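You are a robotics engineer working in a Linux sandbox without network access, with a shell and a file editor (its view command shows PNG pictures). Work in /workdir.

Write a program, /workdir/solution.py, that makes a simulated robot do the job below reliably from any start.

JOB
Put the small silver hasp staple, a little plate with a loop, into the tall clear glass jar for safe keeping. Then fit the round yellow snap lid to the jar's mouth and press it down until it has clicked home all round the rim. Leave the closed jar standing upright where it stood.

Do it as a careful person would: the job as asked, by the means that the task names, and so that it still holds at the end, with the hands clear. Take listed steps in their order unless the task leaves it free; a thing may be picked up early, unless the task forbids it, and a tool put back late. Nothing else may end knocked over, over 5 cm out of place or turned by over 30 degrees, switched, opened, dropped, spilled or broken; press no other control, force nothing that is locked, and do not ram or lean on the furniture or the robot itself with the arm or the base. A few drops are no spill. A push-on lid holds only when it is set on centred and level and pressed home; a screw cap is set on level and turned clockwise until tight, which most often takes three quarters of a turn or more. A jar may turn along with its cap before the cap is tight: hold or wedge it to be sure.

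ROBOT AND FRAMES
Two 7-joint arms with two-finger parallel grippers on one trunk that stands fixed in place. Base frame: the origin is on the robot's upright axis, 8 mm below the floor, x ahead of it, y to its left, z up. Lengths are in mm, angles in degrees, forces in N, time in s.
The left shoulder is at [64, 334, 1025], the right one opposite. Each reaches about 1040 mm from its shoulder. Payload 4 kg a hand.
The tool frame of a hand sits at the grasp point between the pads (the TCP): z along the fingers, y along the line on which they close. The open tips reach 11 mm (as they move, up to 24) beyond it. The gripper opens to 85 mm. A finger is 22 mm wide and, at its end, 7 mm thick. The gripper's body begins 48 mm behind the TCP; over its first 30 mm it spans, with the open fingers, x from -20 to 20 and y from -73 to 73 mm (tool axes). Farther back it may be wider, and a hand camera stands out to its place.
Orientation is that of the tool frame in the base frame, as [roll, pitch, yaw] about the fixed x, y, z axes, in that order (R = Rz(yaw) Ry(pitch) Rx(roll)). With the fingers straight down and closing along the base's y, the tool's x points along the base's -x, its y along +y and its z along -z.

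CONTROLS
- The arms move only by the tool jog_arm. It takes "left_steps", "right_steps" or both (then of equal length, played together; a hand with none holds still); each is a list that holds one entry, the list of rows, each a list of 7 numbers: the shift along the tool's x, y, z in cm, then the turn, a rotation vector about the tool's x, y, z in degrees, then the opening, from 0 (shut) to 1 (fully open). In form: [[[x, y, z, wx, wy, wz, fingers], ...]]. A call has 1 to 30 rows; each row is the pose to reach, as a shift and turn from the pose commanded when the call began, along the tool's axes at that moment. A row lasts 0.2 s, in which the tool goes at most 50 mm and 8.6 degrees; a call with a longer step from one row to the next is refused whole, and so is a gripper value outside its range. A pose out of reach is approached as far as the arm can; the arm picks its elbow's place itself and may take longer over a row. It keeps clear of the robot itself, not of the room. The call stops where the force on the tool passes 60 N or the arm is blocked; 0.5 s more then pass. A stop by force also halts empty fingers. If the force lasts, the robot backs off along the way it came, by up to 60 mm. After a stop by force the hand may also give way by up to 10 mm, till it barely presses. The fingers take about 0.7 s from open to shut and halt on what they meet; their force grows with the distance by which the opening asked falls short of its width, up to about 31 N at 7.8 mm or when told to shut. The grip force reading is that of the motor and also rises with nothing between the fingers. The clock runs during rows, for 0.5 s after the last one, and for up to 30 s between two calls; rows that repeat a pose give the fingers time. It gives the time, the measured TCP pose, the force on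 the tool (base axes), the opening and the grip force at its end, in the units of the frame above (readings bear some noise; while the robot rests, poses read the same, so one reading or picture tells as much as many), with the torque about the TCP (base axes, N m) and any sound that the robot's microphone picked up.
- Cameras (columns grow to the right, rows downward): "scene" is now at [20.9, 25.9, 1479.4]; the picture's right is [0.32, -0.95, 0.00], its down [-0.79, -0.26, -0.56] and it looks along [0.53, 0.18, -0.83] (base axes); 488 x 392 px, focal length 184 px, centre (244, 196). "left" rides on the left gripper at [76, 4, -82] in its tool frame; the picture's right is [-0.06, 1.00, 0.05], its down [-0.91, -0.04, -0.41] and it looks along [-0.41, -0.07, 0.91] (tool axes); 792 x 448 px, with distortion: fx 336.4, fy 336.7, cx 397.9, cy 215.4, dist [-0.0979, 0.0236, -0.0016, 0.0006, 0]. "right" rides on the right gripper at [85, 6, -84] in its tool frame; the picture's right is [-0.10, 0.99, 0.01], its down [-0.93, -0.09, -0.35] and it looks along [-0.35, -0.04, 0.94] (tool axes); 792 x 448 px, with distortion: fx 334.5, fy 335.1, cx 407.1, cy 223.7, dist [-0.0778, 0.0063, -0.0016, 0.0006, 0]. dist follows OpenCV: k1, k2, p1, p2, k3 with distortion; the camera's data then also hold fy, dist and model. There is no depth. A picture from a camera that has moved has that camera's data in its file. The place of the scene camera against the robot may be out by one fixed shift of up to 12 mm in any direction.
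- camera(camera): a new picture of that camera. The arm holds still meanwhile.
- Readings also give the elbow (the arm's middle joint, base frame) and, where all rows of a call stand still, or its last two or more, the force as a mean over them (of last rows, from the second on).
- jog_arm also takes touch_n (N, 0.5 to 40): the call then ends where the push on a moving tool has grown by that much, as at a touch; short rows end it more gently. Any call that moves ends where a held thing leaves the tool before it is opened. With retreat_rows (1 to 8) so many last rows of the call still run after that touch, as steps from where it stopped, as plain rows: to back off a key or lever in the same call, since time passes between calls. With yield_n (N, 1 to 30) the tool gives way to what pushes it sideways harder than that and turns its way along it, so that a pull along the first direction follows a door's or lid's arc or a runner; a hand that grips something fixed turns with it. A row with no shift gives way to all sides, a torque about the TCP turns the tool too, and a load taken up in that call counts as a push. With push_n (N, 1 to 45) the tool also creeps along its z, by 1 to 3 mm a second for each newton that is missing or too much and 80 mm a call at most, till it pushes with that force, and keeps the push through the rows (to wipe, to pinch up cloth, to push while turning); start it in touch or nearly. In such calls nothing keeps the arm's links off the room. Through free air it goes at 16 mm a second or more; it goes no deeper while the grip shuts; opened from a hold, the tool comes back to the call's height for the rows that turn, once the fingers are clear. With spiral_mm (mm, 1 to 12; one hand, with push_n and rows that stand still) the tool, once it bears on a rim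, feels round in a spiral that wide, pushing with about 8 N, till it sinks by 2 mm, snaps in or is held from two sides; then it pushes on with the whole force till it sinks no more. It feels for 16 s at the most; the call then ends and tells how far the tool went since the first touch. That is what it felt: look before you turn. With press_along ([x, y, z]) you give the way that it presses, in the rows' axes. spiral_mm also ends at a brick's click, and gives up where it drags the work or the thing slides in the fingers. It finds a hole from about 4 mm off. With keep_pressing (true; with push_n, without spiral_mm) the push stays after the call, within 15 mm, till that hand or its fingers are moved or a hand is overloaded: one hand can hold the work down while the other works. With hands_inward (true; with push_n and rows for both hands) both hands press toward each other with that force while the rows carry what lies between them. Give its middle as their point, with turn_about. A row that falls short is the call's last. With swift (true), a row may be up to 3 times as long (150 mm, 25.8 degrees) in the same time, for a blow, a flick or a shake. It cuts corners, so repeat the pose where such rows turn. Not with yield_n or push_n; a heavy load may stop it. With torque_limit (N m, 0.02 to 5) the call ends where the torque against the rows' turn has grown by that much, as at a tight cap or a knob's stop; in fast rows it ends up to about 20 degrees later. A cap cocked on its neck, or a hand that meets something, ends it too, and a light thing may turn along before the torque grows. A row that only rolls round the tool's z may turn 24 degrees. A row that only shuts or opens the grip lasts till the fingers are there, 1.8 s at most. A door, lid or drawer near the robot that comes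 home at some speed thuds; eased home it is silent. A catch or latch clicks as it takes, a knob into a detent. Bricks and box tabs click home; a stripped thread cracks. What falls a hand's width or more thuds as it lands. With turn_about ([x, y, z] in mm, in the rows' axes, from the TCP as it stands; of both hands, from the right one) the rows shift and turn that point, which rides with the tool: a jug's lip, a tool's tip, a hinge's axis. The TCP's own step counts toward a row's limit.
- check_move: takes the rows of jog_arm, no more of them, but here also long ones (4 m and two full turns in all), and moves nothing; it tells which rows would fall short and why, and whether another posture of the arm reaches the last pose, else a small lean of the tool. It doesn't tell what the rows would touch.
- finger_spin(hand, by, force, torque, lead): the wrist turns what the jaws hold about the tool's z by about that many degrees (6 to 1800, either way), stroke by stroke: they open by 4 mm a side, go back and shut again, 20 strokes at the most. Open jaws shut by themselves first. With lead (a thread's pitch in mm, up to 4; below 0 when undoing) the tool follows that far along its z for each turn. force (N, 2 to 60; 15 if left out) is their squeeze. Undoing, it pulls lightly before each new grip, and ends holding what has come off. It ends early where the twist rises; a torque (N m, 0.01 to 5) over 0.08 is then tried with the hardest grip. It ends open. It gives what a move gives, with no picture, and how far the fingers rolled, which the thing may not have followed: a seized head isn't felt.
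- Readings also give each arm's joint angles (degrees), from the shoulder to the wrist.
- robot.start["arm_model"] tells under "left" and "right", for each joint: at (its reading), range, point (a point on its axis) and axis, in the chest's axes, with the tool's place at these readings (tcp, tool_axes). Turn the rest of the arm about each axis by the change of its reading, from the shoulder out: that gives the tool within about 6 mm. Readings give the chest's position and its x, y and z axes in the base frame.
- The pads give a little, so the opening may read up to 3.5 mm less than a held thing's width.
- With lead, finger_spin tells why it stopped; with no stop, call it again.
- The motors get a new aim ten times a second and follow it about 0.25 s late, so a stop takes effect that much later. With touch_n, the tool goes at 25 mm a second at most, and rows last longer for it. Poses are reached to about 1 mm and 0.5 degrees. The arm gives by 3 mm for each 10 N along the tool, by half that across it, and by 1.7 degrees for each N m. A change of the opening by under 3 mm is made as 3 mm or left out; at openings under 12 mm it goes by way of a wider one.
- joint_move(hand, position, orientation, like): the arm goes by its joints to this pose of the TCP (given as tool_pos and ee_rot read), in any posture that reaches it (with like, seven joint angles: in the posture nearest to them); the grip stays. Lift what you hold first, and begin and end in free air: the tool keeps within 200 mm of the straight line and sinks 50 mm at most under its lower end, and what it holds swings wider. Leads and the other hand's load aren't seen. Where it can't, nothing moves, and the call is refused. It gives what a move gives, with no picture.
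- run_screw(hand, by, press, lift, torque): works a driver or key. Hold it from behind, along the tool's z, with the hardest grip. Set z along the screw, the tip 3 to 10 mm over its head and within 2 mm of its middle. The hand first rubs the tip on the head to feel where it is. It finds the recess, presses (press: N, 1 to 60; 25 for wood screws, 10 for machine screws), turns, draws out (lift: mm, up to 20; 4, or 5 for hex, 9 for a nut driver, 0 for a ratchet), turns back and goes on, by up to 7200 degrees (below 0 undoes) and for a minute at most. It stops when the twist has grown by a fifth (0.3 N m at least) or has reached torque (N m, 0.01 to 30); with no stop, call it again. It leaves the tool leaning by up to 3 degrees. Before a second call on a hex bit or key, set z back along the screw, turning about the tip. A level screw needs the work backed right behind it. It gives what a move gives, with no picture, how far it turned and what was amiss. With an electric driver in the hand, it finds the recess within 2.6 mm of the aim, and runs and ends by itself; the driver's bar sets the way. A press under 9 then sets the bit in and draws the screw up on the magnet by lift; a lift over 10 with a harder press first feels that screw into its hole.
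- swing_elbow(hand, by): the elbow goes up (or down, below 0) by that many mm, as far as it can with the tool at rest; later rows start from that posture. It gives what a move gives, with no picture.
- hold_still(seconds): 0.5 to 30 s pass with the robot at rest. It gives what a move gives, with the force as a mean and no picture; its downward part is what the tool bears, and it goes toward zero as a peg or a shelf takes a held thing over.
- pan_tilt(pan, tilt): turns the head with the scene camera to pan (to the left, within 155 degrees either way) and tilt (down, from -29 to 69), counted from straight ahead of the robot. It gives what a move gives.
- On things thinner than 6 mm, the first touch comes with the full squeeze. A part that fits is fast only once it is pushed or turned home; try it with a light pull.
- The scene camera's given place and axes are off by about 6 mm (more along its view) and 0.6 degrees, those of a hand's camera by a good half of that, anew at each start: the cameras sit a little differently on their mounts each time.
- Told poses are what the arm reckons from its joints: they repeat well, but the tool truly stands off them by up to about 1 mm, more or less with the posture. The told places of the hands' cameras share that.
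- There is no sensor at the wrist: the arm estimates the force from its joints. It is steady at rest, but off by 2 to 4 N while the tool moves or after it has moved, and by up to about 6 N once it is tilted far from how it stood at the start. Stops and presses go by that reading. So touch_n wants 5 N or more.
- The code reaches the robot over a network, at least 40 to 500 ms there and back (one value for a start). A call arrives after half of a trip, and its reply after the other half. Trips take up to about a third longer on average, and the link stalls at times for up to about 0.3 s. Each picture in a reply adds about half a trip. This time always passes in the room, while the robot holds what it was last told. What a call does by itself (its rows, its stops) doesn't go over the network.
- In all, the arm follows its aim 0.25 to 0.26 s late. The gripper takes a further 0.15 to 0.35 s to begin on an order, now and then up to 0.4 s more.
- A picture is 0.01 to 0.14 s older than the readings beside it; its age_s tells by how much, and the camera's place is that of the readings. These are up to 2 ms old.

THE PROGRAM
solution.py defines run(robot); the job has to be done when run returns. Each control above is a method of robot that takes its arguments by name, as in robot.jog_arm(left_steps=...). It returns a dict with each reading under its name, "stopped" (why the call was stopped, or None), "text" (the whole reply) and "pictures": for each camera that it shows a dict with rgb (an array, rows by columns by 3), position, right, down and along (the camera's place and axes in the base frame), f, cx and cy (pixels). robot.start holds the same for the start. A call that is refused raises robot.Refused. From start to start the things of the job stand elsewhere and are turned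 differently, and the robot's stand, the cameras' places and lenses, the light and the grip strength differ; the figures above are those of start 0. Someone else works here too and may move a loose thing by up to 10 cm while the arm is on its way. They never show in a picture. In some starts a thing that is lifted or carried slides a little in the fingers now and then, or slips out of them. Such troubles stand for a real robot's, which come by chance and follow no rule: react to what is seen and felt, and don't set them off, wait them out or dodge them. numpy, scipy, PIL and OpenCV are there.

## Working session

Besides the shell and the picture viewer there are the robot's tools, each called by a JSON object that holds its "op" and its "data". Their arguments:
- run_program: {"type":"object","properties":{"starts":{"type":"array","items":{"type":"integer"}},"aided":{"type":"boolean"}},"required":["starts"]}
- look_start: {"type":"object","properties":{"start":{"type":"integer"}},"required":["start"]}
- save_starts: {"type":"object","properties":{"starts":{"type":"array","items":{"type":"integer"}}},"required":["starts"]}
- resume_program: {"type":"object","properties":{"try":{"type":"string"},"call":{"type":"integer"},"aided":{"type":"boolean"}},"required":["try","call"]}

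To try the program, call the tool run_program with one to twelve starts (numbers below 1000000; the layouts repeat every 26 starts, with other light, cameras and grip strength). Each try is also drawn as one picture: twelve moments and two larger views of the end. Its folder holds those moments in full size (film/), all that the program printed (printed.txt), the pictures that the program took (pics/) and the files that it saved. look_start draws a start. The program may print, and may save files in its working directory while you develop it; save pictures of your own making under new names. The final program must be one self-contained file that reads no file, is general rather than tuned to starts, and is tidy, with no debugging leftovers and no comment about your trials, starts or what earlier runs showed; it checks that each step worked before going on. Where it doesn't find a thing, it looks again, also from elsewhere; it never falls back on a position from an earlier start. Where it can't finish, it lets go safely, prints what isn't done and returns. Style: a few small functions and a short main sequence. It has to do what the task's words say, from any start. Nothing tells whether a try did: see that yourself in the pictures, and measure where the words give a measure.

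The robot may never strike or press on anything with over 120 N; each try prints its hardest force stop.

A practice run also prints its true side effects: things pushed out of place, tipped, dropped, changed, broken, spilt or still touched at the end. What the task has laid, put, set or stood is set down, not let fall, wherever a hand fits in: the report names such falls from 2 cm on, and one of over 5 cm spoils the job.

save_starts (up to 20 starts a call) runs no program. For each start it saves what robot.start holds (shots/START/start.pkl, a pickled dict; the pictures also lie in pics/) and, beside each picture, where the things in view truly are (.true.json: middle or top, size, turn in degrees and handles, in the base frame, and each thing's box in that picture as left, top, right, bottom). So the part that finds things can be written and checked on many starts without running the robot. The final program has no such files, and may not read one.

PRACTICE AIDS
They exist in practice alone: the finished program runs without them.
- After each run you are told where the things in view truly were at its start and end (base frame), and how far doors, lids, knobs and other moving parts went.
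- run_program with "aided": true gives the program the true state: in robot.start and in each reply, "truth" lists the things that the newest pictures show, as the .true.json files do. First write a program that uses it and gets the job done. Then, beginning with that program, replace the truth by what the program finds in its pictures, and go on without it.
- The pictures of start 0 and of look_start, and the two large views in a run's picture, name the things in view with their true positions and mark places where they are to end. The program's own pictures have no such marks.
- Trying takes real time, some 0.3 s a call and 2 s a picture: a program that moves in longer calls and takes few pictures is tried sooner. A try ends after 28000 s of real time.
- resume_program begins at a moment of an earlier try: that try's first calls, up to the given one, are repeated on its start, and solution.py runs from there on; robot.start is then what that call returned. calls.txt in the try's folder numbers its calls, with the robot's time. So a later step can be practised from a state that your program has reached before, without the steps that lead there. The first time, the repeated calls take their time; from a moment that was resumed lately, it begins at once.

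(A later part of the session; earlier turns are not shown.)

{"op": "run_program", "data": {"starts": [0,2,3,4,5,6,8,9,10,11,12,13], "aided": true}}

```text
start 0: the program crashed; ended at 366 s after 146 calls; force stops 0; side effects: none; picture: runs/017_start0/film.png
truly, at the start (base frame, mm): hasp staple middle [734.0, 145.0, 798.0], turned 78.0 degrees; glass storage jar middle [607.0, 160.0, 870.0], turned 164.0 degrees
truly, at the end (base frame, mm): hasp staple middle [598.0, 163.0, 803.0], turned 72.0 degrees; glass storage jar middle [605.0, 161.0, 870.0], turned 162.0 degrees; steel backing bar middle [789.0, 583.0, 801.0], turned -83.0 degrees; lid middle [605.0, 161.0, 955.0], turned -86.0 degrees; sheet offcut middle [937.0, -554.0, 793.0], turned -91.0 degrees; punched disc middle [823.0, 232.0, 788.0], turned -46.0 degrees; hinge leaf middle [952.0, -566.0, 791.0], turned to 0.0 degrees (shut 0.0, open -180.0); small tin middle [562.0, 773.0, 818.0], turned -83.0 degrees; black hinge middle [938.0, -605.0, 795.0], turned 1.0 degrees; hinge leaf middle [957.0, -588.0, 803.0], turned to 0.0 degrees (shut 0.0, open -180.0); black hinge middle [955.0, -567.0, 789.0], turned -123.0 degrees; hinge leaf middle [937.0, -626.0, 803.0], turned to -0.0 degrees (shut 0.0, open -180.0); black hinge middle [939.0, -626.0, 804.0], turned -122.0 degrees; black hinge middle [958.0, -590.0, 801.0], turned -132.0 degrees; hinge leaf middle [939.0, -643.0, 808.0], turned to -36.4 degrees (shut 0.0, open -180.0); black hinge middle [959.0, -597.0, 794.0], turned -126.0 degrees
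truly, parts that move: hinge leaf turns from 0 (shut) to -180 (open) degrees: 0 at the start, 0 to 0 on the way, 0 at the end; hinge leaf turns from 0 (shut) to -180 (open) degrees: 0 at the start, 0 to 0 on the way, 0 at the end; hinge leaf turns from 0 (shut) to -180 (open) degrees: -14.5 at the start, -14.5 to -14.5 on the way, -14.5 at the end; hinge leaf turns from 0 (shut) to -180 (open) degrees: -86.8 at the start, -86.8 to -86.8 on the way, -86.8 at the end; hinge leaf turns from 0 (shut) to -180 (open) degrees: 0 at the start, 0 to 0 on the way, 0 at the end; left drawer slides from 0 (shut) to 330 (open) mm: 0 at the start, 0 to 0 on the way, 0 at the end; hinge leaf turns from 0 (shut) to -180 (open) degrees: 0 at the start, 0 to 0 on the way, 0 at the end; hinge leaf turns from 0 (shut) to -180 (open) degrees: 0 at the start, 0 to 0 on the way, 0 at the end
close_jar: the lid is not between the hands
close_jar: the jar seems to have moved
Done: the staple is in the jar and the lid has snapped home.
Traceback (most recent call last):
  File "solution.py", line 849, in run
    for h in HANDS: robot.joint_move(hand=h,position=[500,600*SIDE[h],1300],orientation=Rotation.from_matrix(attitude(70*SIDE[h],-50)).as_euler('xyz',degrees=True).tolist())
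                    ~~~~~~~~~~~~~~~~^^^^^^^^^^^^^^^^^^^^^^^^^^^^^^^^^^^^^^^^^^^^^^^^^^^^^^^^^^^^^^^^^^^^^^^^^^^^^^^^^^^^^^^^^^^^^^^^^^^^^^^^^^^^^^^^^^^^^^^^^^^^^^^^^^^^^^^^^
Refused: it found no way there; nothing moved

start 2: the program crashed; ended at 228 s after 98 calls; force stops 0; side effects: none; picture: runs/017_start2/film.png
truly, at the start (base frame, mm): hasp staple middle [720.0, 370.0, 791.0], turned -52.0 degrees; glass storage jar middle [796.0, 110.0, 863.0], turned -179.0 degrees
truly, at the end (base frame, mm): hasp staple middle [808.0, 106.0, 796.0], turned -107.0 degrees; glass storage jar middle [796.0, 109.0, 863.0], turned -179.0 degrees; hinge leaf middle [835.0, -609.0, 786.0], turned to -58.8 degrees (shut 0.0, open -180.0); hinge leaf middle [921.0, -553.0, 788.0], turned to 0.0 degrees (shut 0.0, open -180.0); black hinge middle [924.0, -553.0, 786.0], turned -105.0 degrees; black hinge middle [936.0, -537.0, 784.0], turned -140.0 degrees; hinge leaf middle [938.0, -539.0, 782.0], turned to 0.0 degrees (shut 0.0, open -180.0); lid middle [796.0, 109.0, 948.0], turned -89.0 degrees; black hinge middle [928.0, -588.0, 785.0], turned -53.0 degrees; hinge leaf middle [949.0, -551.0, 787.0], turned to -18.1 degrees (shut 0.0, open -180.0); black hinge middle [950.0, -552.0, 782.0], turned -142.0 degrees; sheet offcut middle [965.0, -521.0, 786.0], turned -92.0 degrees; black hinge middle [955.0, -575.0, 790.0], turned -109.0 degrees; hinge leaf middle [958.0, -575.0, 788.0], turned to 0.0 degrees (shut 0.0, open -180.0); black hinge middle [965.0, -572.0, 788.0], turned 1.0 degrees; hinge leaf middle [965.0, -569.0, 786.0], turned to 0.0 degrees (shut 0.0, open -180.0)
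truly, parts that move: hinge leaf turns from 0 (shut) to -180 (open) degrees: 0 at the start, 0 to 0 on the way, 0 at the end; hinge leaf turns from 0 (shut) to -180 (open) degrees: 0 at the start, 0 to 0 on the way, 0 at the end; hinge leaf turns from 0 (shut) to -180 (open) degrees: -58.8 at the start, -58.8 to -58.8 on the way, -58.8 at the end; hinge leaf turns from 0 (shut) to -180 (open) degrees: -14.1 at the start, -14.1 to -14.1 on the way, -14.1 at the end; hinge leaf turns from 0 (shut) to -180 (open) degrees: -86.8 at the start, -86.8 to -86.8 on the way, -86.8 at the end; hinge leaf turns from 0 (shut) to -180 (open) degrees: 0 at the start, 0 to 0 on the way, 0 at the end; hinge leaf turns from 0 (shut) to -180 (open) degrees: 0 at the start, 0 to 0 on the way, 0 at the end; hinge leaf turns from 0 (shut) to -180 (open) degrees: 0 at the start, -58.8 to 0 on the way, 0 at the end
Done: the staple is in the jar and the lid has snapped home.
Traceback (most recent call last):
  File "solution.py", line 849, in run
    for h in HANDS: robot.joint_move(hand=h,position=[500,600*SIDE[h],1300],orientation=Rotation.from_matrix(attitude(70*SIDE[h],-50)).as_euler('xyz',degrees=True).tolist())
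                    ~~~~~~~~~~~~~~~~^^^^^^^^^^^^^^^^^^^^^^^^^^^^^^^^^^^^^^^^^^^^^^^^^^^^^^^^^^^^^^^^^^^^^^^^^^^^^^^^^^^^^^^^^^^^^^^^^^^^^^^^^^^^^^^^^^^^^^^^^^^^^^^^^^^^^^^^^
Refused: it found no way there; nothing moved

start 3: the program crashed; ended at 321 s after 116 calls; force stops 0; side effects: none; picture: runs/017_start3/film.png
truly, at the start (base frame, mm): hasp staple middle [848.0, 78.0, 798.0], turned -124.0 degrees; glass storage jar middle [704.0, -85.0, 869.0], turned 176.0 degrees
truly, at the end (base frame, mm): hasp staple middle [709.0, -92.0, 803.0], turned -126.0 degrees; glass storage jar middle [702.0, -87.0, 869.0], turned 174.0 degrees; small tin middle [755.0, 649.0, 817.0], turned -97.0 degrees; steel backing bar middle [931.0, 412.0, 800.0], turned -97.0 degrees; lid middle [702.0, -87.0, 955.0], turned -97.0 degrees; rivet middle [978.0, -509.0, 789.0], turned -90.0 degrees; spare bolt guide middle [951.0, -622.0, 792.0], turned -22.0 degrees; spare bolt guide middle [981.0, -581.0, 793.0], turned -2.0 degrees; front bolt guide middle [974.0, -656.0, 836.0], slid to 41.4 (shut 29.0, open 85.0); ball-pein hammer middle [943.0, -555.0, 800.0], turned 32.0 degrees
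truly, parts that move: front bolt guide slides from 29 (shut) to 85 (open) mm: 41.4 at the start, 41.4 to 41.4 on the way, 41.4 at the end; kitchen scale tare button slides from 0 (shut) to 2 (open) mm: -0 at the start, -0 to -0 on the way, -0 at the end; hinge leaf turns from 0 (shut) to -180 (open) degrees: 0 at the start, 0 to 0 on the way, 0 at the end; hinge leaf turns from 0 (shut) to -180 (open) degrees: 0 at the start, 0 to 0 on the way, 0 at the end; hinge leaf turns from 0 (shut) to -180 (open) degrees: 0 at the start, 0 to 0 on the way, 0 at the end; hinge leaf turns from 0 (shut) to -180 (open) degrees: -87.1 at the start, -87.1 to -87.1 on the way, -87.1 at the end; hinge leaf turns from 0 (shut) to -180 (open) degrees: 0 at the start, 0 to 0 on the way, 0 at the end
stow_staple: the fingers came up without the staple
Done: the staple is in the jar and the lid has snapped home.
Traceback (most recent call last):
  File "solution.py", line 849, in run
    for h in HANDS: robot.joint_move(hand=h,position=[500,600*SIDE[h],1300],orientation=Rotation.from_matrix(attitude(70*SIDE[h],-50)).as_euler('xyz',degrees=True).tolist())
                    ~~~~~~~~~~~~~~~~^^^^^^^^^^^^^^^^^^^^^^^^^^^^^^^^^^^^^^^^^^^^^^^^^^^^^^^^^^^^^^^^^^^^^^^^^^^^^^^^^^^^^^^^^^^^^^^^^^^^^^^^^^^^^^^^^^^^^^^^^^^^^^^^^^^^^^^^^
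Refused: it found no way there; nothing moved

start 4: the program crashed; ended at 221 s after 87 calls; force stops 0; side effects: none; picture: runs/017_start4/film.png
truly, at the start (base frame, mm): hasp staple middle [673.0, 41.0, 788.0], turned 179.0 degrees; glass storage jar middle [744.0, -39.0, 860.0], turned 0.0 degrees
truly, at the end (base frame, mm): hasp staple middle [739.0, -37.0, 793.0], turned -153.0 degrees; glass storage jar middle [744.0, -39.0, 860.0], turned 0.0 degrees; small tin middle [730.0, 666.0, 808.0], turned -97.0 degrees; steel backing bar middle [906.0, 428.0, 791.0], turned -97.0 degrees; rivet middle [954.0, -493.0, 780.0], turned -91.0 degrees; front bolt guide middle [950.0, -640.0, 826.0], slid to 41.4 (shut 29.0, open 85.0); spare bolt guide middle [956.0, -564.0, 783.0], turned -2.0 degrees; ball-pein hammer middle [918.0, -538.0, 790.0], turned 32.0 degrees; lid middle [744.0, -39.0, 945.0], turned -95.0 degrees; rivet middle [998.0, -532.0, 780.0], turned 51.0 degrees; sliding bolt middle [978.0, -686.0, 831.0], turned 162.0 degrees
truly, parts that move: front bolt guide slides from 29 (shut) to 85 (open) mm: 41.4 at the start, 41.4 to 41.4 on the way, 41.4 at the end; left drawer slides from 0 (shut) to 330 (open) mm: 0 at the start, 0 to 0 on the way, 0 at the end; hinge leaf turns from 0 (shut) to -180 (open) degrees: 0 at the start, 0 to 0 on the way, 0 at the end; hinge leaf turns from 0 (shut) to -180 (open) degrees: 0 at the start, 0 to 0 on the way, 0 at the end; hinge leaf turns from 0 (shut) to -180 (open) degrees: -87.2 at the start, -87.2 to -87.2 on the way, -87.2 at the end; hinge leaf turns from 0 (shut) to -180 (open) degrees: 0 at the start, 0 to 0 on the way, 0 at the end; hinge leaf turns from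 0 (shut) to -180 (open) degrees: 0 at the start, 0 to 0 on the way, 0 at the end
Done: the staple is in the jar and the lid has snapped home.
Traceback (most recent call last):
  File "solution.py", line 849, in run
    for h in HANDS: robot.joint_move(hand=h,position=[500,600*SIDE[h],1300],orientation=Rotation.from_matrix(attitude(70*SIDE[h],-50)).as_euler('xyz',degrees=True).tolist())
                    ~~~~~~~~~~~~~~~~^^^^^^^^^^^^^^^^^^^^^^^^^^^^^^^^^^^^^^^^^^^^^^^^^^^^^^^^^^^^^^^^^^^^^^^^^^^^^^^^^^^^^^^^^^^^^^^^^^^^^^^^^^^^^^^^^^^^^^^^^^^^^^^^^^^^^^^^^
Refused: it found no way there; nothing moved

start 5: the program crashed; ended at 705 s after 248 calls; force stops 0; side effects: jar/cap was dropped, not set down; picture: runs/017_start5/film.png
truly, at the start (base frame, mm): hasp staple middle [683.0, 384.0, 788.0], turned 149.0 degrees; glass storage jar middle [765.0, 258.0, 859.0], turned -23.0 degrees
truly, at the end (base frame, mm): hasp staple middle [774.0, 257.0, 793.0], turned 84.0 degrees; glass storage jar middle [766.0, 258.0, 859.0], turned -23.0 degrees; steel backing bar middle [912.0, 554.0, 791.0], turned -90.0 degrees; small tin middle [710.0, 770.0, 807.0], turned -90.0 degrees; hinge leaf middle [949.0, -643.0, 787.0], turned to -45.2 degrees (shut 0.0, open -180.0); black hinge middle [948.0, -642.0, 778.0], turned -156.0 degrees
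truly, parts that move: hinge leaf turns from 0 (shut) to -180 (open) degrees: 0 at the start, 0 to 0 on the way, 0 at the end; hinge leaf turns from 0 (shut) to -180 (open) degrees: 0 at the start, 0 to 0 on the way, 0 at the end; hinge leaf turns from 0 (shut) to -180 (open) degrees: -14.5 at the start, -14.5 to -14.5 on the way, -14.5 at the end; hinge leaf turns from 0 (shut) to -180 (open) degrees: -86.8 at the start, -86.8 to -86.8 on the way, -86.8 at the end; hinge leaf turns from 0 (shut) to -180 (open) degrees: 0 at the start, 0 to 0 on the way, 0 at the end; hinge leaf turns from 0 (shut) to -180 (open) degrees: -58.9 at the start, -58.9 to -58.9 on the way, -58.9 at the end; hinge leaf turns from 0 (shut) to -180 (open) degrees: 0 at the start, 0 to 0 on the way, 0 at the end; hinge leaf turns from 0 (shut) to -180 (open) degrees: -45.2 at the start, -45.2 to -45.2 on the way, -45.2 at the end
close_jar: the lid does not sink into the jar's mouth
close_jar: the lid is not between the hands
close_jar: the lid is not between the hands
close_jar: the lid is not between the hands
close_jar: the lid is not between the hands
close_jar: the lid is not between the hands
Not done: the staple is in the jar, but the lid is not pressed home.
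Traceback (most recent call last):
  File "solution.py", line 849, in run
    for h in HANDS: robot.joint_move(hand=h,position=[500,600*SIDE[h],1300],orientation=Rotation.from_matrix(attitude(70*SIDE[h],-50)).as_euler('xyz',degrees=True).tolist())
                    ~~~~~~~~~~~~~~~~^^^^^^^^^^^^^^^^^^^^^^^^^^^^^^^^^^^^^^^^^^^^^^^^^^^^^^^^^^^^^^^^^^^^^^^^^^^^^^^^^^^^^^^^^^^^^^^^^^^^^^^^^^^^^^^^^^^^^^^^^^^^^^^^^^^^^^^^^
Refused: it found no way there; nothing moved

start 6: the program crashed; ended at 224 s after 90 calls; force stops 0; side effects: none; picture: runs/017_start6/film.png
truly, at the start (base frame, mm): hasp staple middle [715.0, 16.0, 797.0], turned 72.0 degrees; glass storage jar middle [680.0, 170.0, 868.0], turned 99.0 degrees
truly, at the end (base frame, mm): hasp staple middle [678.0, 171.0, 802.0], turned 74.0 degrees; glass storage jar middle [680.0, 170.0, 868.0], turned 98.0 degrees; lid middle [680.0, 170.0, 953.0], turned -64.0 degrees; steel backing bar middle [843.0, 598.0, 799.0], turned -87.0 degrees; sheet offcut middle [913.0, -547.0, 792.0], turned -95.0 degrees; hinge leaf middle [927.0, -560.0, 790.0], turned to 0.0 degrees (shut 0.0, open -180.0); black hinge middle [929.0, -561.0, 787.0], turned -127.0 degrees; punched disc middle [936.0, 299.0, 787.0], turned -35.0 degrees; small tin middle [630.0, 802.0, 816.0], turned -87.0 degrees; rivet snap middle [1009.0, -521.0, 801.0], turned 151.0 degrees; black hinge middle [964.0, -632.0, 790.0], turned -131.0 degrees
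truly, parts that move: hinge leaf turns from 0 (shut) to -180 (open) degrees: 0 at the start, 0 to 0 on the way, 0 at the end; hinge leaf turns from 0 (shut) to -180 (open) degrees: 0 at the start, 0 to 0 on the way, 0 at the end; hinge leaf turns from 0 (shut) to -180 (open) degrees: -86.7 at the start, -86.7 to -86.7 on the way, -86.7 at the end; hinge leaf turns from 0 (shut) to -180 (open) degrees: -14.5 at the start, -14.5 to -14.5 on the way, -14.5 at the end; hinge leaf turns from 0 (shut) to -180 (open) degrees: 0 at the start, 0 to 0 on the way, 0 at the end; hinge leaf turns from 0 (shut) to -180 (open) degrees: -58.8 at the start, -58.8 to -58.8 on the way, -58.8 at the end; hinge leaf turns from 0 (shut) to -180 (open) degrees: 0 at the start, 0 to 0 on the way, 0 at the end; hinge leaf turns from 0 (shut) to -180 (open) degrees: -17.9 at the start, -17.9 to -17.9 on the way, -17.9 at the end
Done: the staple is in the jar and the lid has snapped home.
Traceback (most recent call last):
  File "solution.py", line 849, in run
    for h in HANDS: robot.joint_move(hand=h,position=[500,600*SIDE[h],1300],orientation=Rotation.from_matrix(attitude(70*SIDE[h],-50)).as_euler('xyz',degrees=True).tolist())
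                    ~~~~~~~~~~~~~~~~^^^^^^^^^^^^^^^^^^^^^^^^^^^^^^^^^^^^^^^^^^^^^^^^^^^^^^^^^^^^^^^^^^^^^^^^^^^^^^^^^^^^^^^^^^^^^^^^^^^^^^^^^^^^^^^^^^^^^^^^^^^^^^^^^^^^^^^^^
Refused: it found no way there; nothing moved

start 8: the program crashed; ended at 219 s after 87 calls; force stops 0; side effects: none; picture: runs/017_start8/film.png
truly, at the start (base frame, mm): hasp staple middle [661.0, 178.0, 790.0], turned 2.0 degrees; glass storage jar middle [699.0, 2.0, 862.0], turned -57.0 degrees
truly, at the end (base frame, mm): hasp staple middle [708.0, 0.0, 795.0], turned 63.0 degrees; glass storage jar middle [699.0, 2.0, 862.0], turned -57.0 degrees; steel backing bar middle [806.0, 579.0, 793.0], turned -87.0 degrees; rivet snap middle [965.0, -541.0, 794.0], turned 151.0 degrees; small tin middle [594.0, 785.0, 810.0], turned -87.0 degrees; front bolt guide middle [1022.0, -468.0, 828.0], slid to 41.4 (shut 29.0, open 85.0); spare bolt guide middle [1024.0, -529.0, 841.0], turned -67.0 degrees; spare bolt guide middle [994.0, -438.0, 785.0], turned 168.0 degrees; front bolt guide middle [1026.0, -549.0, 835.0], slid to 46.4 (shut 29.0, open 85.0); front bolt guide middle [1026.0, -478.0, 813.0], slid to 29.0 (shut 29.0, open 85.0); spare bolt guide middle [971.0, -599.0, 785.0], turned -57.0 degrees; spare bolt guide middle [1017.0, -392.0, 785.0], turned 8.0 degrees; spare bolt guide middle [1045.0, -454.0, 817.0], turned -9.0 degrees
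truly, parts that move: hinge leaf turns from 0 (shut) to -180 (open) degrees: 0 at the start, 0 to 0 on the way, 0 at the end; hinge leaf turns from 0 (shut) to -180 (open) degrees: -86.8 at the start, -86.8 to -86.8 on the way, -86.8 at the end; hinge leaf turns from 0 (shut) to -180 (open) degrees: -13.9 at the start, -13.9 to -13.9 on the way, -13.9 at the end; hinge leaf turns from 0 (shut) to -180 (open) degrees: 0 at the start, 0 to 0 on the way, 0 at the end; hinge leaf turns from 0 (shut) to -180 (open) degrees: 0 at the start, 0 to 0 on the way, 0 at the end; front bolt guide slides from 29 (shut) to 85 (open) mm: 41.4 at the start, 29 to 46.4 on the way, 29 at the end; left drawer slides from 0 (shut) to 330 (open) mm: 0 at the start, 0 to 0 on the way, 0 at the end
Done: the staple is in the jar and the lid has snapped home.
Traceback (most recent call last):
  File "solution.py", line 849, in run
    for h in HANDS: robot.joint_move(hand=h,position=[500,600*SIDE[h],1300],orientation=Rotation.from_matrix(attitude(70*SIDE[h],-50)).as_euler('xyz',degrees=True).tolist())
                    ~~~~~~~~~~~~~~~~^^^^^^^^^^^^^^^^^^^^^^^^^^^^^^^^^^^^^^^^^^^^^^^^^^^^^^^^^^^^^^^^^^^^^^^^^^^^^^^^^^^^^^^^^^^^^^^^^^^^^^^^^^^^^^^^^^^^^^^^^^^^^^^^^^^^^^^^^
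Refused: it found no way there; nothing moved

start 9: the program crashed; ended at 230 s after 89 calls; force stops 0; side effects: none; picture: runs/017_start9/film.png
truly, at the start (base frame, mm): hasp staple middle [747.0, 303.0, 795.0], turned 11.0 degrees; glass storage jar middle [777.0, 157.0, 866.0], turned -143.0 degrees
truly, at the end (base frame, mm): hasp staple middle [783.0, 152.0, 800.0], turned 74.0 degrees; glass storage jar middle [778.0, 156.0, 866.0], turned -144.0 degrees; lid middle [778.0, 156.0, 951.0], turned -80.0 degrees; small tin middle [648.0, 774.0, 814.0], turned -86.0 degrees; old punched disc middle [861.0, 254.0, 784.0], turned -24.0 degrees; sheet offcut middle [963.0, -568.0, 789.0], turned -94.0 degrees; black hinge middle [962.0, -619.0, 791.0], turned -1.0 degrees; hinge leaf middle [978.0, -580.0, 787.0], turned to 0.0 degrees (shut 0.0, open -180.0); hinge leaf middle [959.0, -640.0, 799.0], turned to 0.0 degrees (shut 0.0, open -180.0); hinge leaf middle [981.0, -603.0, 799.0], turned to 0.0 degrees (shut 0.0, open -180.0); black hinge middle [962.0, -640.0, 800.0], turned -125.0 degrees; black hinge middle [980.0, -582.0, 785.0], turned -125.0 degrees; black hinge middle [983.0, -605.0, 797.0], turned -135.0 degrees; hinge leaf middle [961.0, -657.0, 804.0], turned to -35.4 degrees (shut 0.0, open -180.0); black hinge middle [984.0, -611.0, 790.0], turned -129.0 degrees
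truly, parts that move: hinge leaf turns from 0 (shut) to -180 (open) degrees: 0 at the start, 0 to 0 on the way, 0 at the end; hinge leaf turns from 0 (shut) to -180 (open) degrees: 0 at the start, 0 to 0 on the way, 0 at the end; hinge leaf turns from 0 (shut) to -180 (open) degrees: -14.5 at the start, -14.5 to -14.5 on the way, -14.5 at the end; hinge leaf turns from 0 (shut) to -180 (open) degrees: -86.8 at the start, -86.8 to -86.8 on the way, -86.8 at the end; hinge leaf turns from 0 (shut) to -180 (open) degrees: 0 at the start, 0 to 0 on the way, 0 at the end; hinge leaf turns from 0 (shut) to -180 (open) degrees: 0 at the start, 0 to 0 on the way, 0 at the end; hinge leaf turns from 0 (shut) to -180 (open) degrees: 0 at the start, 0 to 0 on the way, 0 at the end; hinge leaf turns from 0 (shut) to -180 (open) degrees: 0 at the start, 0 to 0 on the way, 0 at the end
Done: the staple is in the jar and the lid has snapped home.
Traceback (most recent call last):
  File "solution.py", line 849, in run
    for h in HANDS: robot.joint_move(hand=h,position=[500,600*SIDE[h],1300],orientation=Rotation.from_matrix(attitude(70*SIDE[h],-50)).as_euler('xyz',degrees=True).tolist())
                    ~~~~~~~~~~~~~~~~^^^^^^^^^^^^^^^^^^^^^^^^^^^^^^^^^^^^^^^^^^^^^^^^^^^^^^^^^^^^^^^^^^^^^^^^^^^^^^^^^^^^^^^^^^^^^^^^^^^^^^^^^^^^^^^^^^^^^^^^^^^^^^^^^^^^^^^^^
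Refused: it found no way there; nothing moved

start 10: the program crashed; ended at 629 s after 233 calls; force stops 0; side effects: none; picture: runs/017_start10/film.png
truly, at the start (base frame, mm): hasp staple middle [720.0, 273.0, 789.0], turned 49.0 degrees; glass storage jar middle [725.0, 112.0, 860.0], turned -136.0 degrees
truly, at the end (base frame, mm): hasp staple middle [691.0, 124.0, 794.0], turned 69.0 degrees; glass storage jar middle [724.0, 113.0, 860.0], turned -137.0 degrees; steel backing bar middle [808.0, 590.0, 792.0], turned -88.0 degrees; lid middle [724.0, 113.0, 945.0], turned -73.0 degrees; punched disc middle [812.0, 237.0, 779.0], turned -25.0 degrees; rivet snap middle [954.0, -531.0, 793.0], turned 150.0 degrees; front bolt guide middle [1012.0, -459.0, 826.0], slid to 41.4 (shut 29.0, open 85.0); spare bolt guide middle [1013.0, -520.0, 839.0], turned -68.0 degrees; spare bolt guide middle [984.0, -429.0, 783.0], turned -13.0 degrees; front bolt guide middle [1015.0, -540.0, 833.0], slid to 46.4 (shut 29.0, open 85.0); spare bolt guide middle [959.0, -589.0, 783.0], turned -58.0 degrees; front bolt guide middle [1016.0, -469.0, 811.0], slid to 29.0 (shut 29.0, open 85.0); small tin middle [599.0, 799.0, 808.0], turned -88.0 degrees; spare bolt guide middle [1035.0, -446.0, 815.0], turned -10.0 degrees; spare bolt guide middle [1007.0, -383.0, 783.0], turned 7.0 degrees; sliding bolt middle [1047.0, -501.0, 832.0], turned 170.0 degrees
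truly, parts that move: hinge leaf turns from 0 (shut) to -180 (open) degrees: -86.8 at the start, -86.8 to -86.8 on the way, -86.8 at the end; hinge leaf turns from 0 (shut) to -180 (open) degrees: 0 at the start, 0 to 0 on the way, 0 at the end; hinge leaf turns from 0 (shut) to -180 (open) degrees: -14.2 at the start, -14.2 to -14.2 on the way, -14.2 at the end; hinge leaf turns from 0 (shut) to -180 (open) degrees: 0 at the start, 0 to 0 on the way, 0 at the end; hinge leaf turns from 0 (shut) to -180 (open) degrees: 0 at the start, 0 to 0 on the way, 0 at the end; hinge leaf turns from 0 (shut) to -180 (open) degrees: 0 at the start, 0 to 0 on the way, 0 at the end; hinge leaf turns from 0 (shut) to -180 (open) degrees: 0 at the start, 0 to 0 on the way, 0 at the end; left drawer slides from 0 (shut) to 330 (open) mm: 0 at the start, 0 to 0 on the way, 0 at the end
stow_staple: the staple is not seen where it was sought
stow_staple: the fingers came up without the staple
close_jar: the lid is not between the hands
close_jar: the lid is not between the hands
close_jar: the lid is not between the hands
Done: the staple is in the jar and the lid has snapped home.
Traceback (most recent call last):
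  File "solution.py", line 849, in run
    for h in HANDS: robot.joint_move(hand=h,position=[500,600*SIDE[h],1300],orientation=Rotation.from_matrix(attitude(70*SIDE[h],-50)).as_euler('xyz',degrees=True).tolist())
                    ~~~~~~~~~~~~~~~~^^^^^^^^^^^^^^^^^^^^^^^^^^^^^^^^^^^^^^^^^^^^^^^^^^^^^^^^^^^^^^^^^^^^^^^^^^^^^^^^^^^^^^^^^^^^^^^^^^^^^^^^^^^^^^^^^^^^^^^^^^^^^^^^^^^^^^^^^
Refused: it found no way there; nothing moved

start 11: the program crashed; ended at 399 s after 130 calls; force stops 0; side effects: none; picture: runs/017_start11/film.png
truly, at the start (base frame, mm): hasp staple middle [712.0, 135.0, 786.0], turned -56.0 degrees; glass storage jar middle [591.0, -30.0, 857.0], turned -179.0 degrees
truly, at the end (base frame, mm): hasp staple middle [588.0, -27.0, 791.0], turned -125.0 degrees; glass storage jar middle [591.0, -30.0, 857.0], turned -179.0 degrees; hinge leaf middle [712.0, -665.0, 780.0], turned to -58.8 degrees (shut 0.0, open -180.0); sheet offcut middle [850.0, -590.0, 780.0], turned -98.0 degrees; hinge leaf middle [865.0, -603.0, 778.0], turned to 0.0 degrees (shut 0.0, open -180.0); black hinge middle [882.0, -638.0, 776.0], turned -155.0 degrees; rivet snap middle [948.0, -568.0, 790.0], turned 149.0 degrees; front bolt guide middle [1007.0, -497.0, 823.0], slid to 41.4 (shut 29.0, open 85.0); spare bolt guide middle [1007.0, -557.0, 836.0], turned -69.0 degrees; spare bolt guide middle [981.0, -466.0, 780.0], turned -15.0 degrees; front bolt guide middle [1011.0, -507.0, 808.0], slid to 29.0 (shut 29.0, open 85.0); front bolt guide middle [1009.0, -578.0, 830.0], slid to 46.4 (shut 29.0, open 85.0); spare bolt guide middle [1005.0, -421.0, 780.0], turned 6.0 degrees; spare bolt guide middle [1031.0, -484.0, 812.0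], turned -11.0 degrees; rivet middle [993.0, -350.0, 777.0], turned -83.0 degrees; sliding bolt middle [1041.0, -540.0, 829.0], turned 169.0 degrees
truly, parts that move: hinge leaf turns from 0 (shut) to -180 (open) degrees: -86.7 at the start, -86.7 to -86.7 on the way, -86.7 at the end; hinge leaf turns from 0 (shut) to -180 (open) degrees: 0 at the start, 0 to 0 on the way, 0 at the end; hinge leaf turns from 0 (shut) to -180 (open) degrees: 0 at the start, 0 to 0 on the way, 0 at the end; hinge leaf turns from 0 (shut) to -180 (open) degrees: -14.2 at the start, -14.2 to -14.2 on the way, -14.2 at the end; front bolt guide slides from 29 (shut) to 85 (open) mm: 41.4 at the start, 29 to 46.4 on the way, 46.4 at the end; left drawer slides from 0 (shut) to 330 (open) mm: 0 at the start, 0 to 0 on the way, 0 at the end; hinge leaf turns from 0 (shut) to -180 (open) degrees: 0 at the start, 0 to 0 on the way, 0 at the end; hinge leaf turns from 0 (shut) to -180 (open) degrees: -18.4 at the start, -18.4 to -18.4 on the way, -18.4 at the end
stow_staple: the staple is not seen where it was sought
Done: the staple is in the jar and the lid has snapped home.
Traceback (most recent call last):
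  File "solution.py", line 849, in run
    for h in HANDS: robot.joint_move(hand=h,position=[500,600*SIDE[h],1300],orientation=Rotation.from_matrix(attitude(70*SIDE[h],-50)).as_euler('xyz',degrees=True).tolist())
                    ~~~~~~~~~~~~~~~~^^^^^^^^^^^^^^^^^^^^^^^^^^^^^^^^^^^^^^^^^^^^^^^^^^^^^^^^^^^^^^^^^^^^^^^^^^^^^^^^^^^^^^^^^^^^^^^^^^^^^^^^^^^^^^^^^^^^^^^^^^^^^^^^^^^^^^^^^
Refused: it found no way there; nothing moved

start 12: the program crashed; ended at 289 s after 108 calls; force stops 0; side effects: none; picture: runs/017_start12/film.png
truly, at the start (base frame, mm): hasp staple middle [696.0, 297.0, 798.0], turned 58.0 degrees; glass storage jar middle [759.0, 12.0, 869.0], turned -14.0 degrees
truly, at the end (base frame, mm): hasp staple middle [772.0, 5.0, 803.0], turned 64.0 degrees; glass storage jar middle [759.0, 12.0, 869.0], turned -15.0 degrees; steel backing bar middle [817.0, 614.0, 801.0], turned -83.0 degrees; hinge leaf middle [850.0, -602.0, 796.0], turned to 0.0 degrees (shut 0.0, open -180.0); hinge leaf middle [925.0, -556.0, 794.0], turned to 0.0 degrees (shut 0.0, open -180.0); black hinge middle [927.0, -556.0, 792.0], turned -105.0 degrees; black hinge middle [940.0, -540.0, 790.0], turned -139.0 degrees; hinge leaf middle [942.0, -542.0, 788.0], turned to 0.0 degrees (shut 0.0, open -180.0); hinge leaf middle [953.0, -554.0, 793.0], turned to -17.3 degrees (shut 0.0, open -180.0); black hinge middle [954.0, -555.0, 788.0], turned -142.0 degrees; sheet offcut middle [968.0, -523.0, 792.0], turned -91.0 degrees; black hinge middle [959.0, -578.0, 796.0], turned -108.0 degrees; hinge leaf middle [962.0, -578.0, 794.0], turned to 0.0 degrees (shut 0.0, open -180.0); black hinge middle [962.0, -593.0, 799.0], turned -152.0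 degrees; hinge leaf middle [962.0, -594.0, 796.0], turned to 0.0 degrees (shut 0.0, open -180.0); black hinge middle [969.0, -574.0, 794.0], turned 1.0 degrees
truly, parts that move: hinge leaf turns from 0 (shut) to -180 (open) degrees: 0 at the start, 0 to 0 on the way, 0 at the end; hinge leaf turns from 0 (shut) to -180 (open) degrees: 0 at the start, 0 to 0 on the way, 0 at the end; hinge leaf turns from 0 (shut) to -180 (open) degrees: -14.5 at the start, -14.5 to -14.5 on the way, -14.5 at the end; hinge leaf turns from 0 (shut) to -180 (open) degrees: -58.9 at the start, -58.9 to -58.9 on the way, -58.9 at the end; hinge leaf turns from 0 (shut) to -180 (open) degrees: -86.8 at the start, -86.8 to -86.8 on the way, -86.8 at the end; hinge leaf turns from 0 (shut) to -180 (open) degrees: 0 at the start, 0 to 0 on the way, 0 at the end; hinge leaf turns from 0 (shut) to -180 (open) degrees: 0 at the start, 0 to 0 on the way, 0 at the end; hinge leaf turns from 0 (shut) to -180 (open) degrees: 0 at the start, 0 to 0 on the way, 0 at the end
Done: the staple is in the jar and the lid has snapped home.
Traceback (most recent call last):
  File "solution.py", line 849, in run
    for h in HANDS: robot.joint_move(hand=h,position=[500,600*SIDE[h],1300],orientation=Rotation.from_matrix(attitude(70*SIDE[h],-50)).as_euler('xyz',degrees=True).tolist())
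                    ~~~~~~~~~~~~~~~~^^^^^^^^^^^^^^^^^^^^^^^^^^^^^^^^^^^^^^^^^^^^^^^^^^^^^^^^^^^^^^^^^^^^^^^^^^^^^^^^^^^^^^^^^^^^^^^^^^^^^^^^^^^^^^^^^^^^^^^^^^^^^^^^^^^^^^^^^
Refused: it found no way there; nothing moved

start 13: the program crashed; ended at 357 s after 130 calls; force stops 0; side effects: none; picture: runs/017_start13/film.png
truly, at the start (base frame, mm): hasp staple middle [872.0, 35.0, 791.0], turned -174.0 degrees; glass storage jar middle [763.0, -179.0, 862.0], turned -79.0 degrees
truly, at the end (base frame, mm): hasp staple middle [777.0, -190.0, 796.0], turned -126.0 degrees; glass storage jar middle [763.0, -179.0, 862.0], turned -79.0 degrees; lid middle [763.0, -179.0, 947.0], turned -71.0 degrees; small tin middle [779.0, 631.0, 810.0], turned -96.0 degrees; steel backing bar middle [960.0, 397.0, 794.0], turned -96.0 degrees
truly, parts that move: kitchen scale tare button slides from 0 (shut) to 2 (open) mm: -0 at the start, -0 to -0 on the way, -0 at the end; hinge leaf turns from 0 (shut) to -180 (open) degrees: 0 at the start, 0 to 0 on the way, 0 at the end; hinge leaf turns from 0 (shut) to -180 (open) degrees: 0 at the start, 0 to 0 on the way, 0 at the end; hinge leaf turns from 0 (shut) to -180 (open) degrees: 0 at the start, 0 to 0 on the way, 0 at the end; hinge leaf turns from 0 (shut) to -180 (open) degrees: 0 at the start, 0 to 0 on the way, 0 at the end; hinge leaf turns from 0 (shut) to -180 (open) degrees: -87.9 at the start, -87.9 to -87.9 on the way, -87.9 at the end; hinge leaf turns from 0 (shut) to -180 (open) degrees: 0 at the start, 0 to 0 on the way, 0 at the end; hinge leaf turns from 0 (shut) to -180 (open) degrees: -16.9 at the start, -16.9 to -16.9 on the way, -16.9 at the end
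close_jar: the jar seems to have moved
Done: the staple is in the jar and the lid has snapped home.
Traceback (most recent call last):
  File "solution.py", line 849, in run
    for h in HANDS: robot.joint_move(hand=h,position=[500,600*SIDE[h],1300],orientation=Rotation.from_matrix(attitude(70*SIDE[h],-50)).as_euler('xyz',degrees=True).tolist())
                    ~~~~~~~~~~~~~~~~^^^^^^^^^^^^^^^^^^^^^^^^^^^^^^^^^^^^^^^^^^^^^^^^^^^^^^^^^^^^^^^^^^^^^^^^^^^^^^^^^^^^^^^^^^^^^^^^^^^^^^^^^^^^^^^^^^^^^^^^^^^^^^^^^^^^^^^^^
Refused: it found no way there; nothing moved
```

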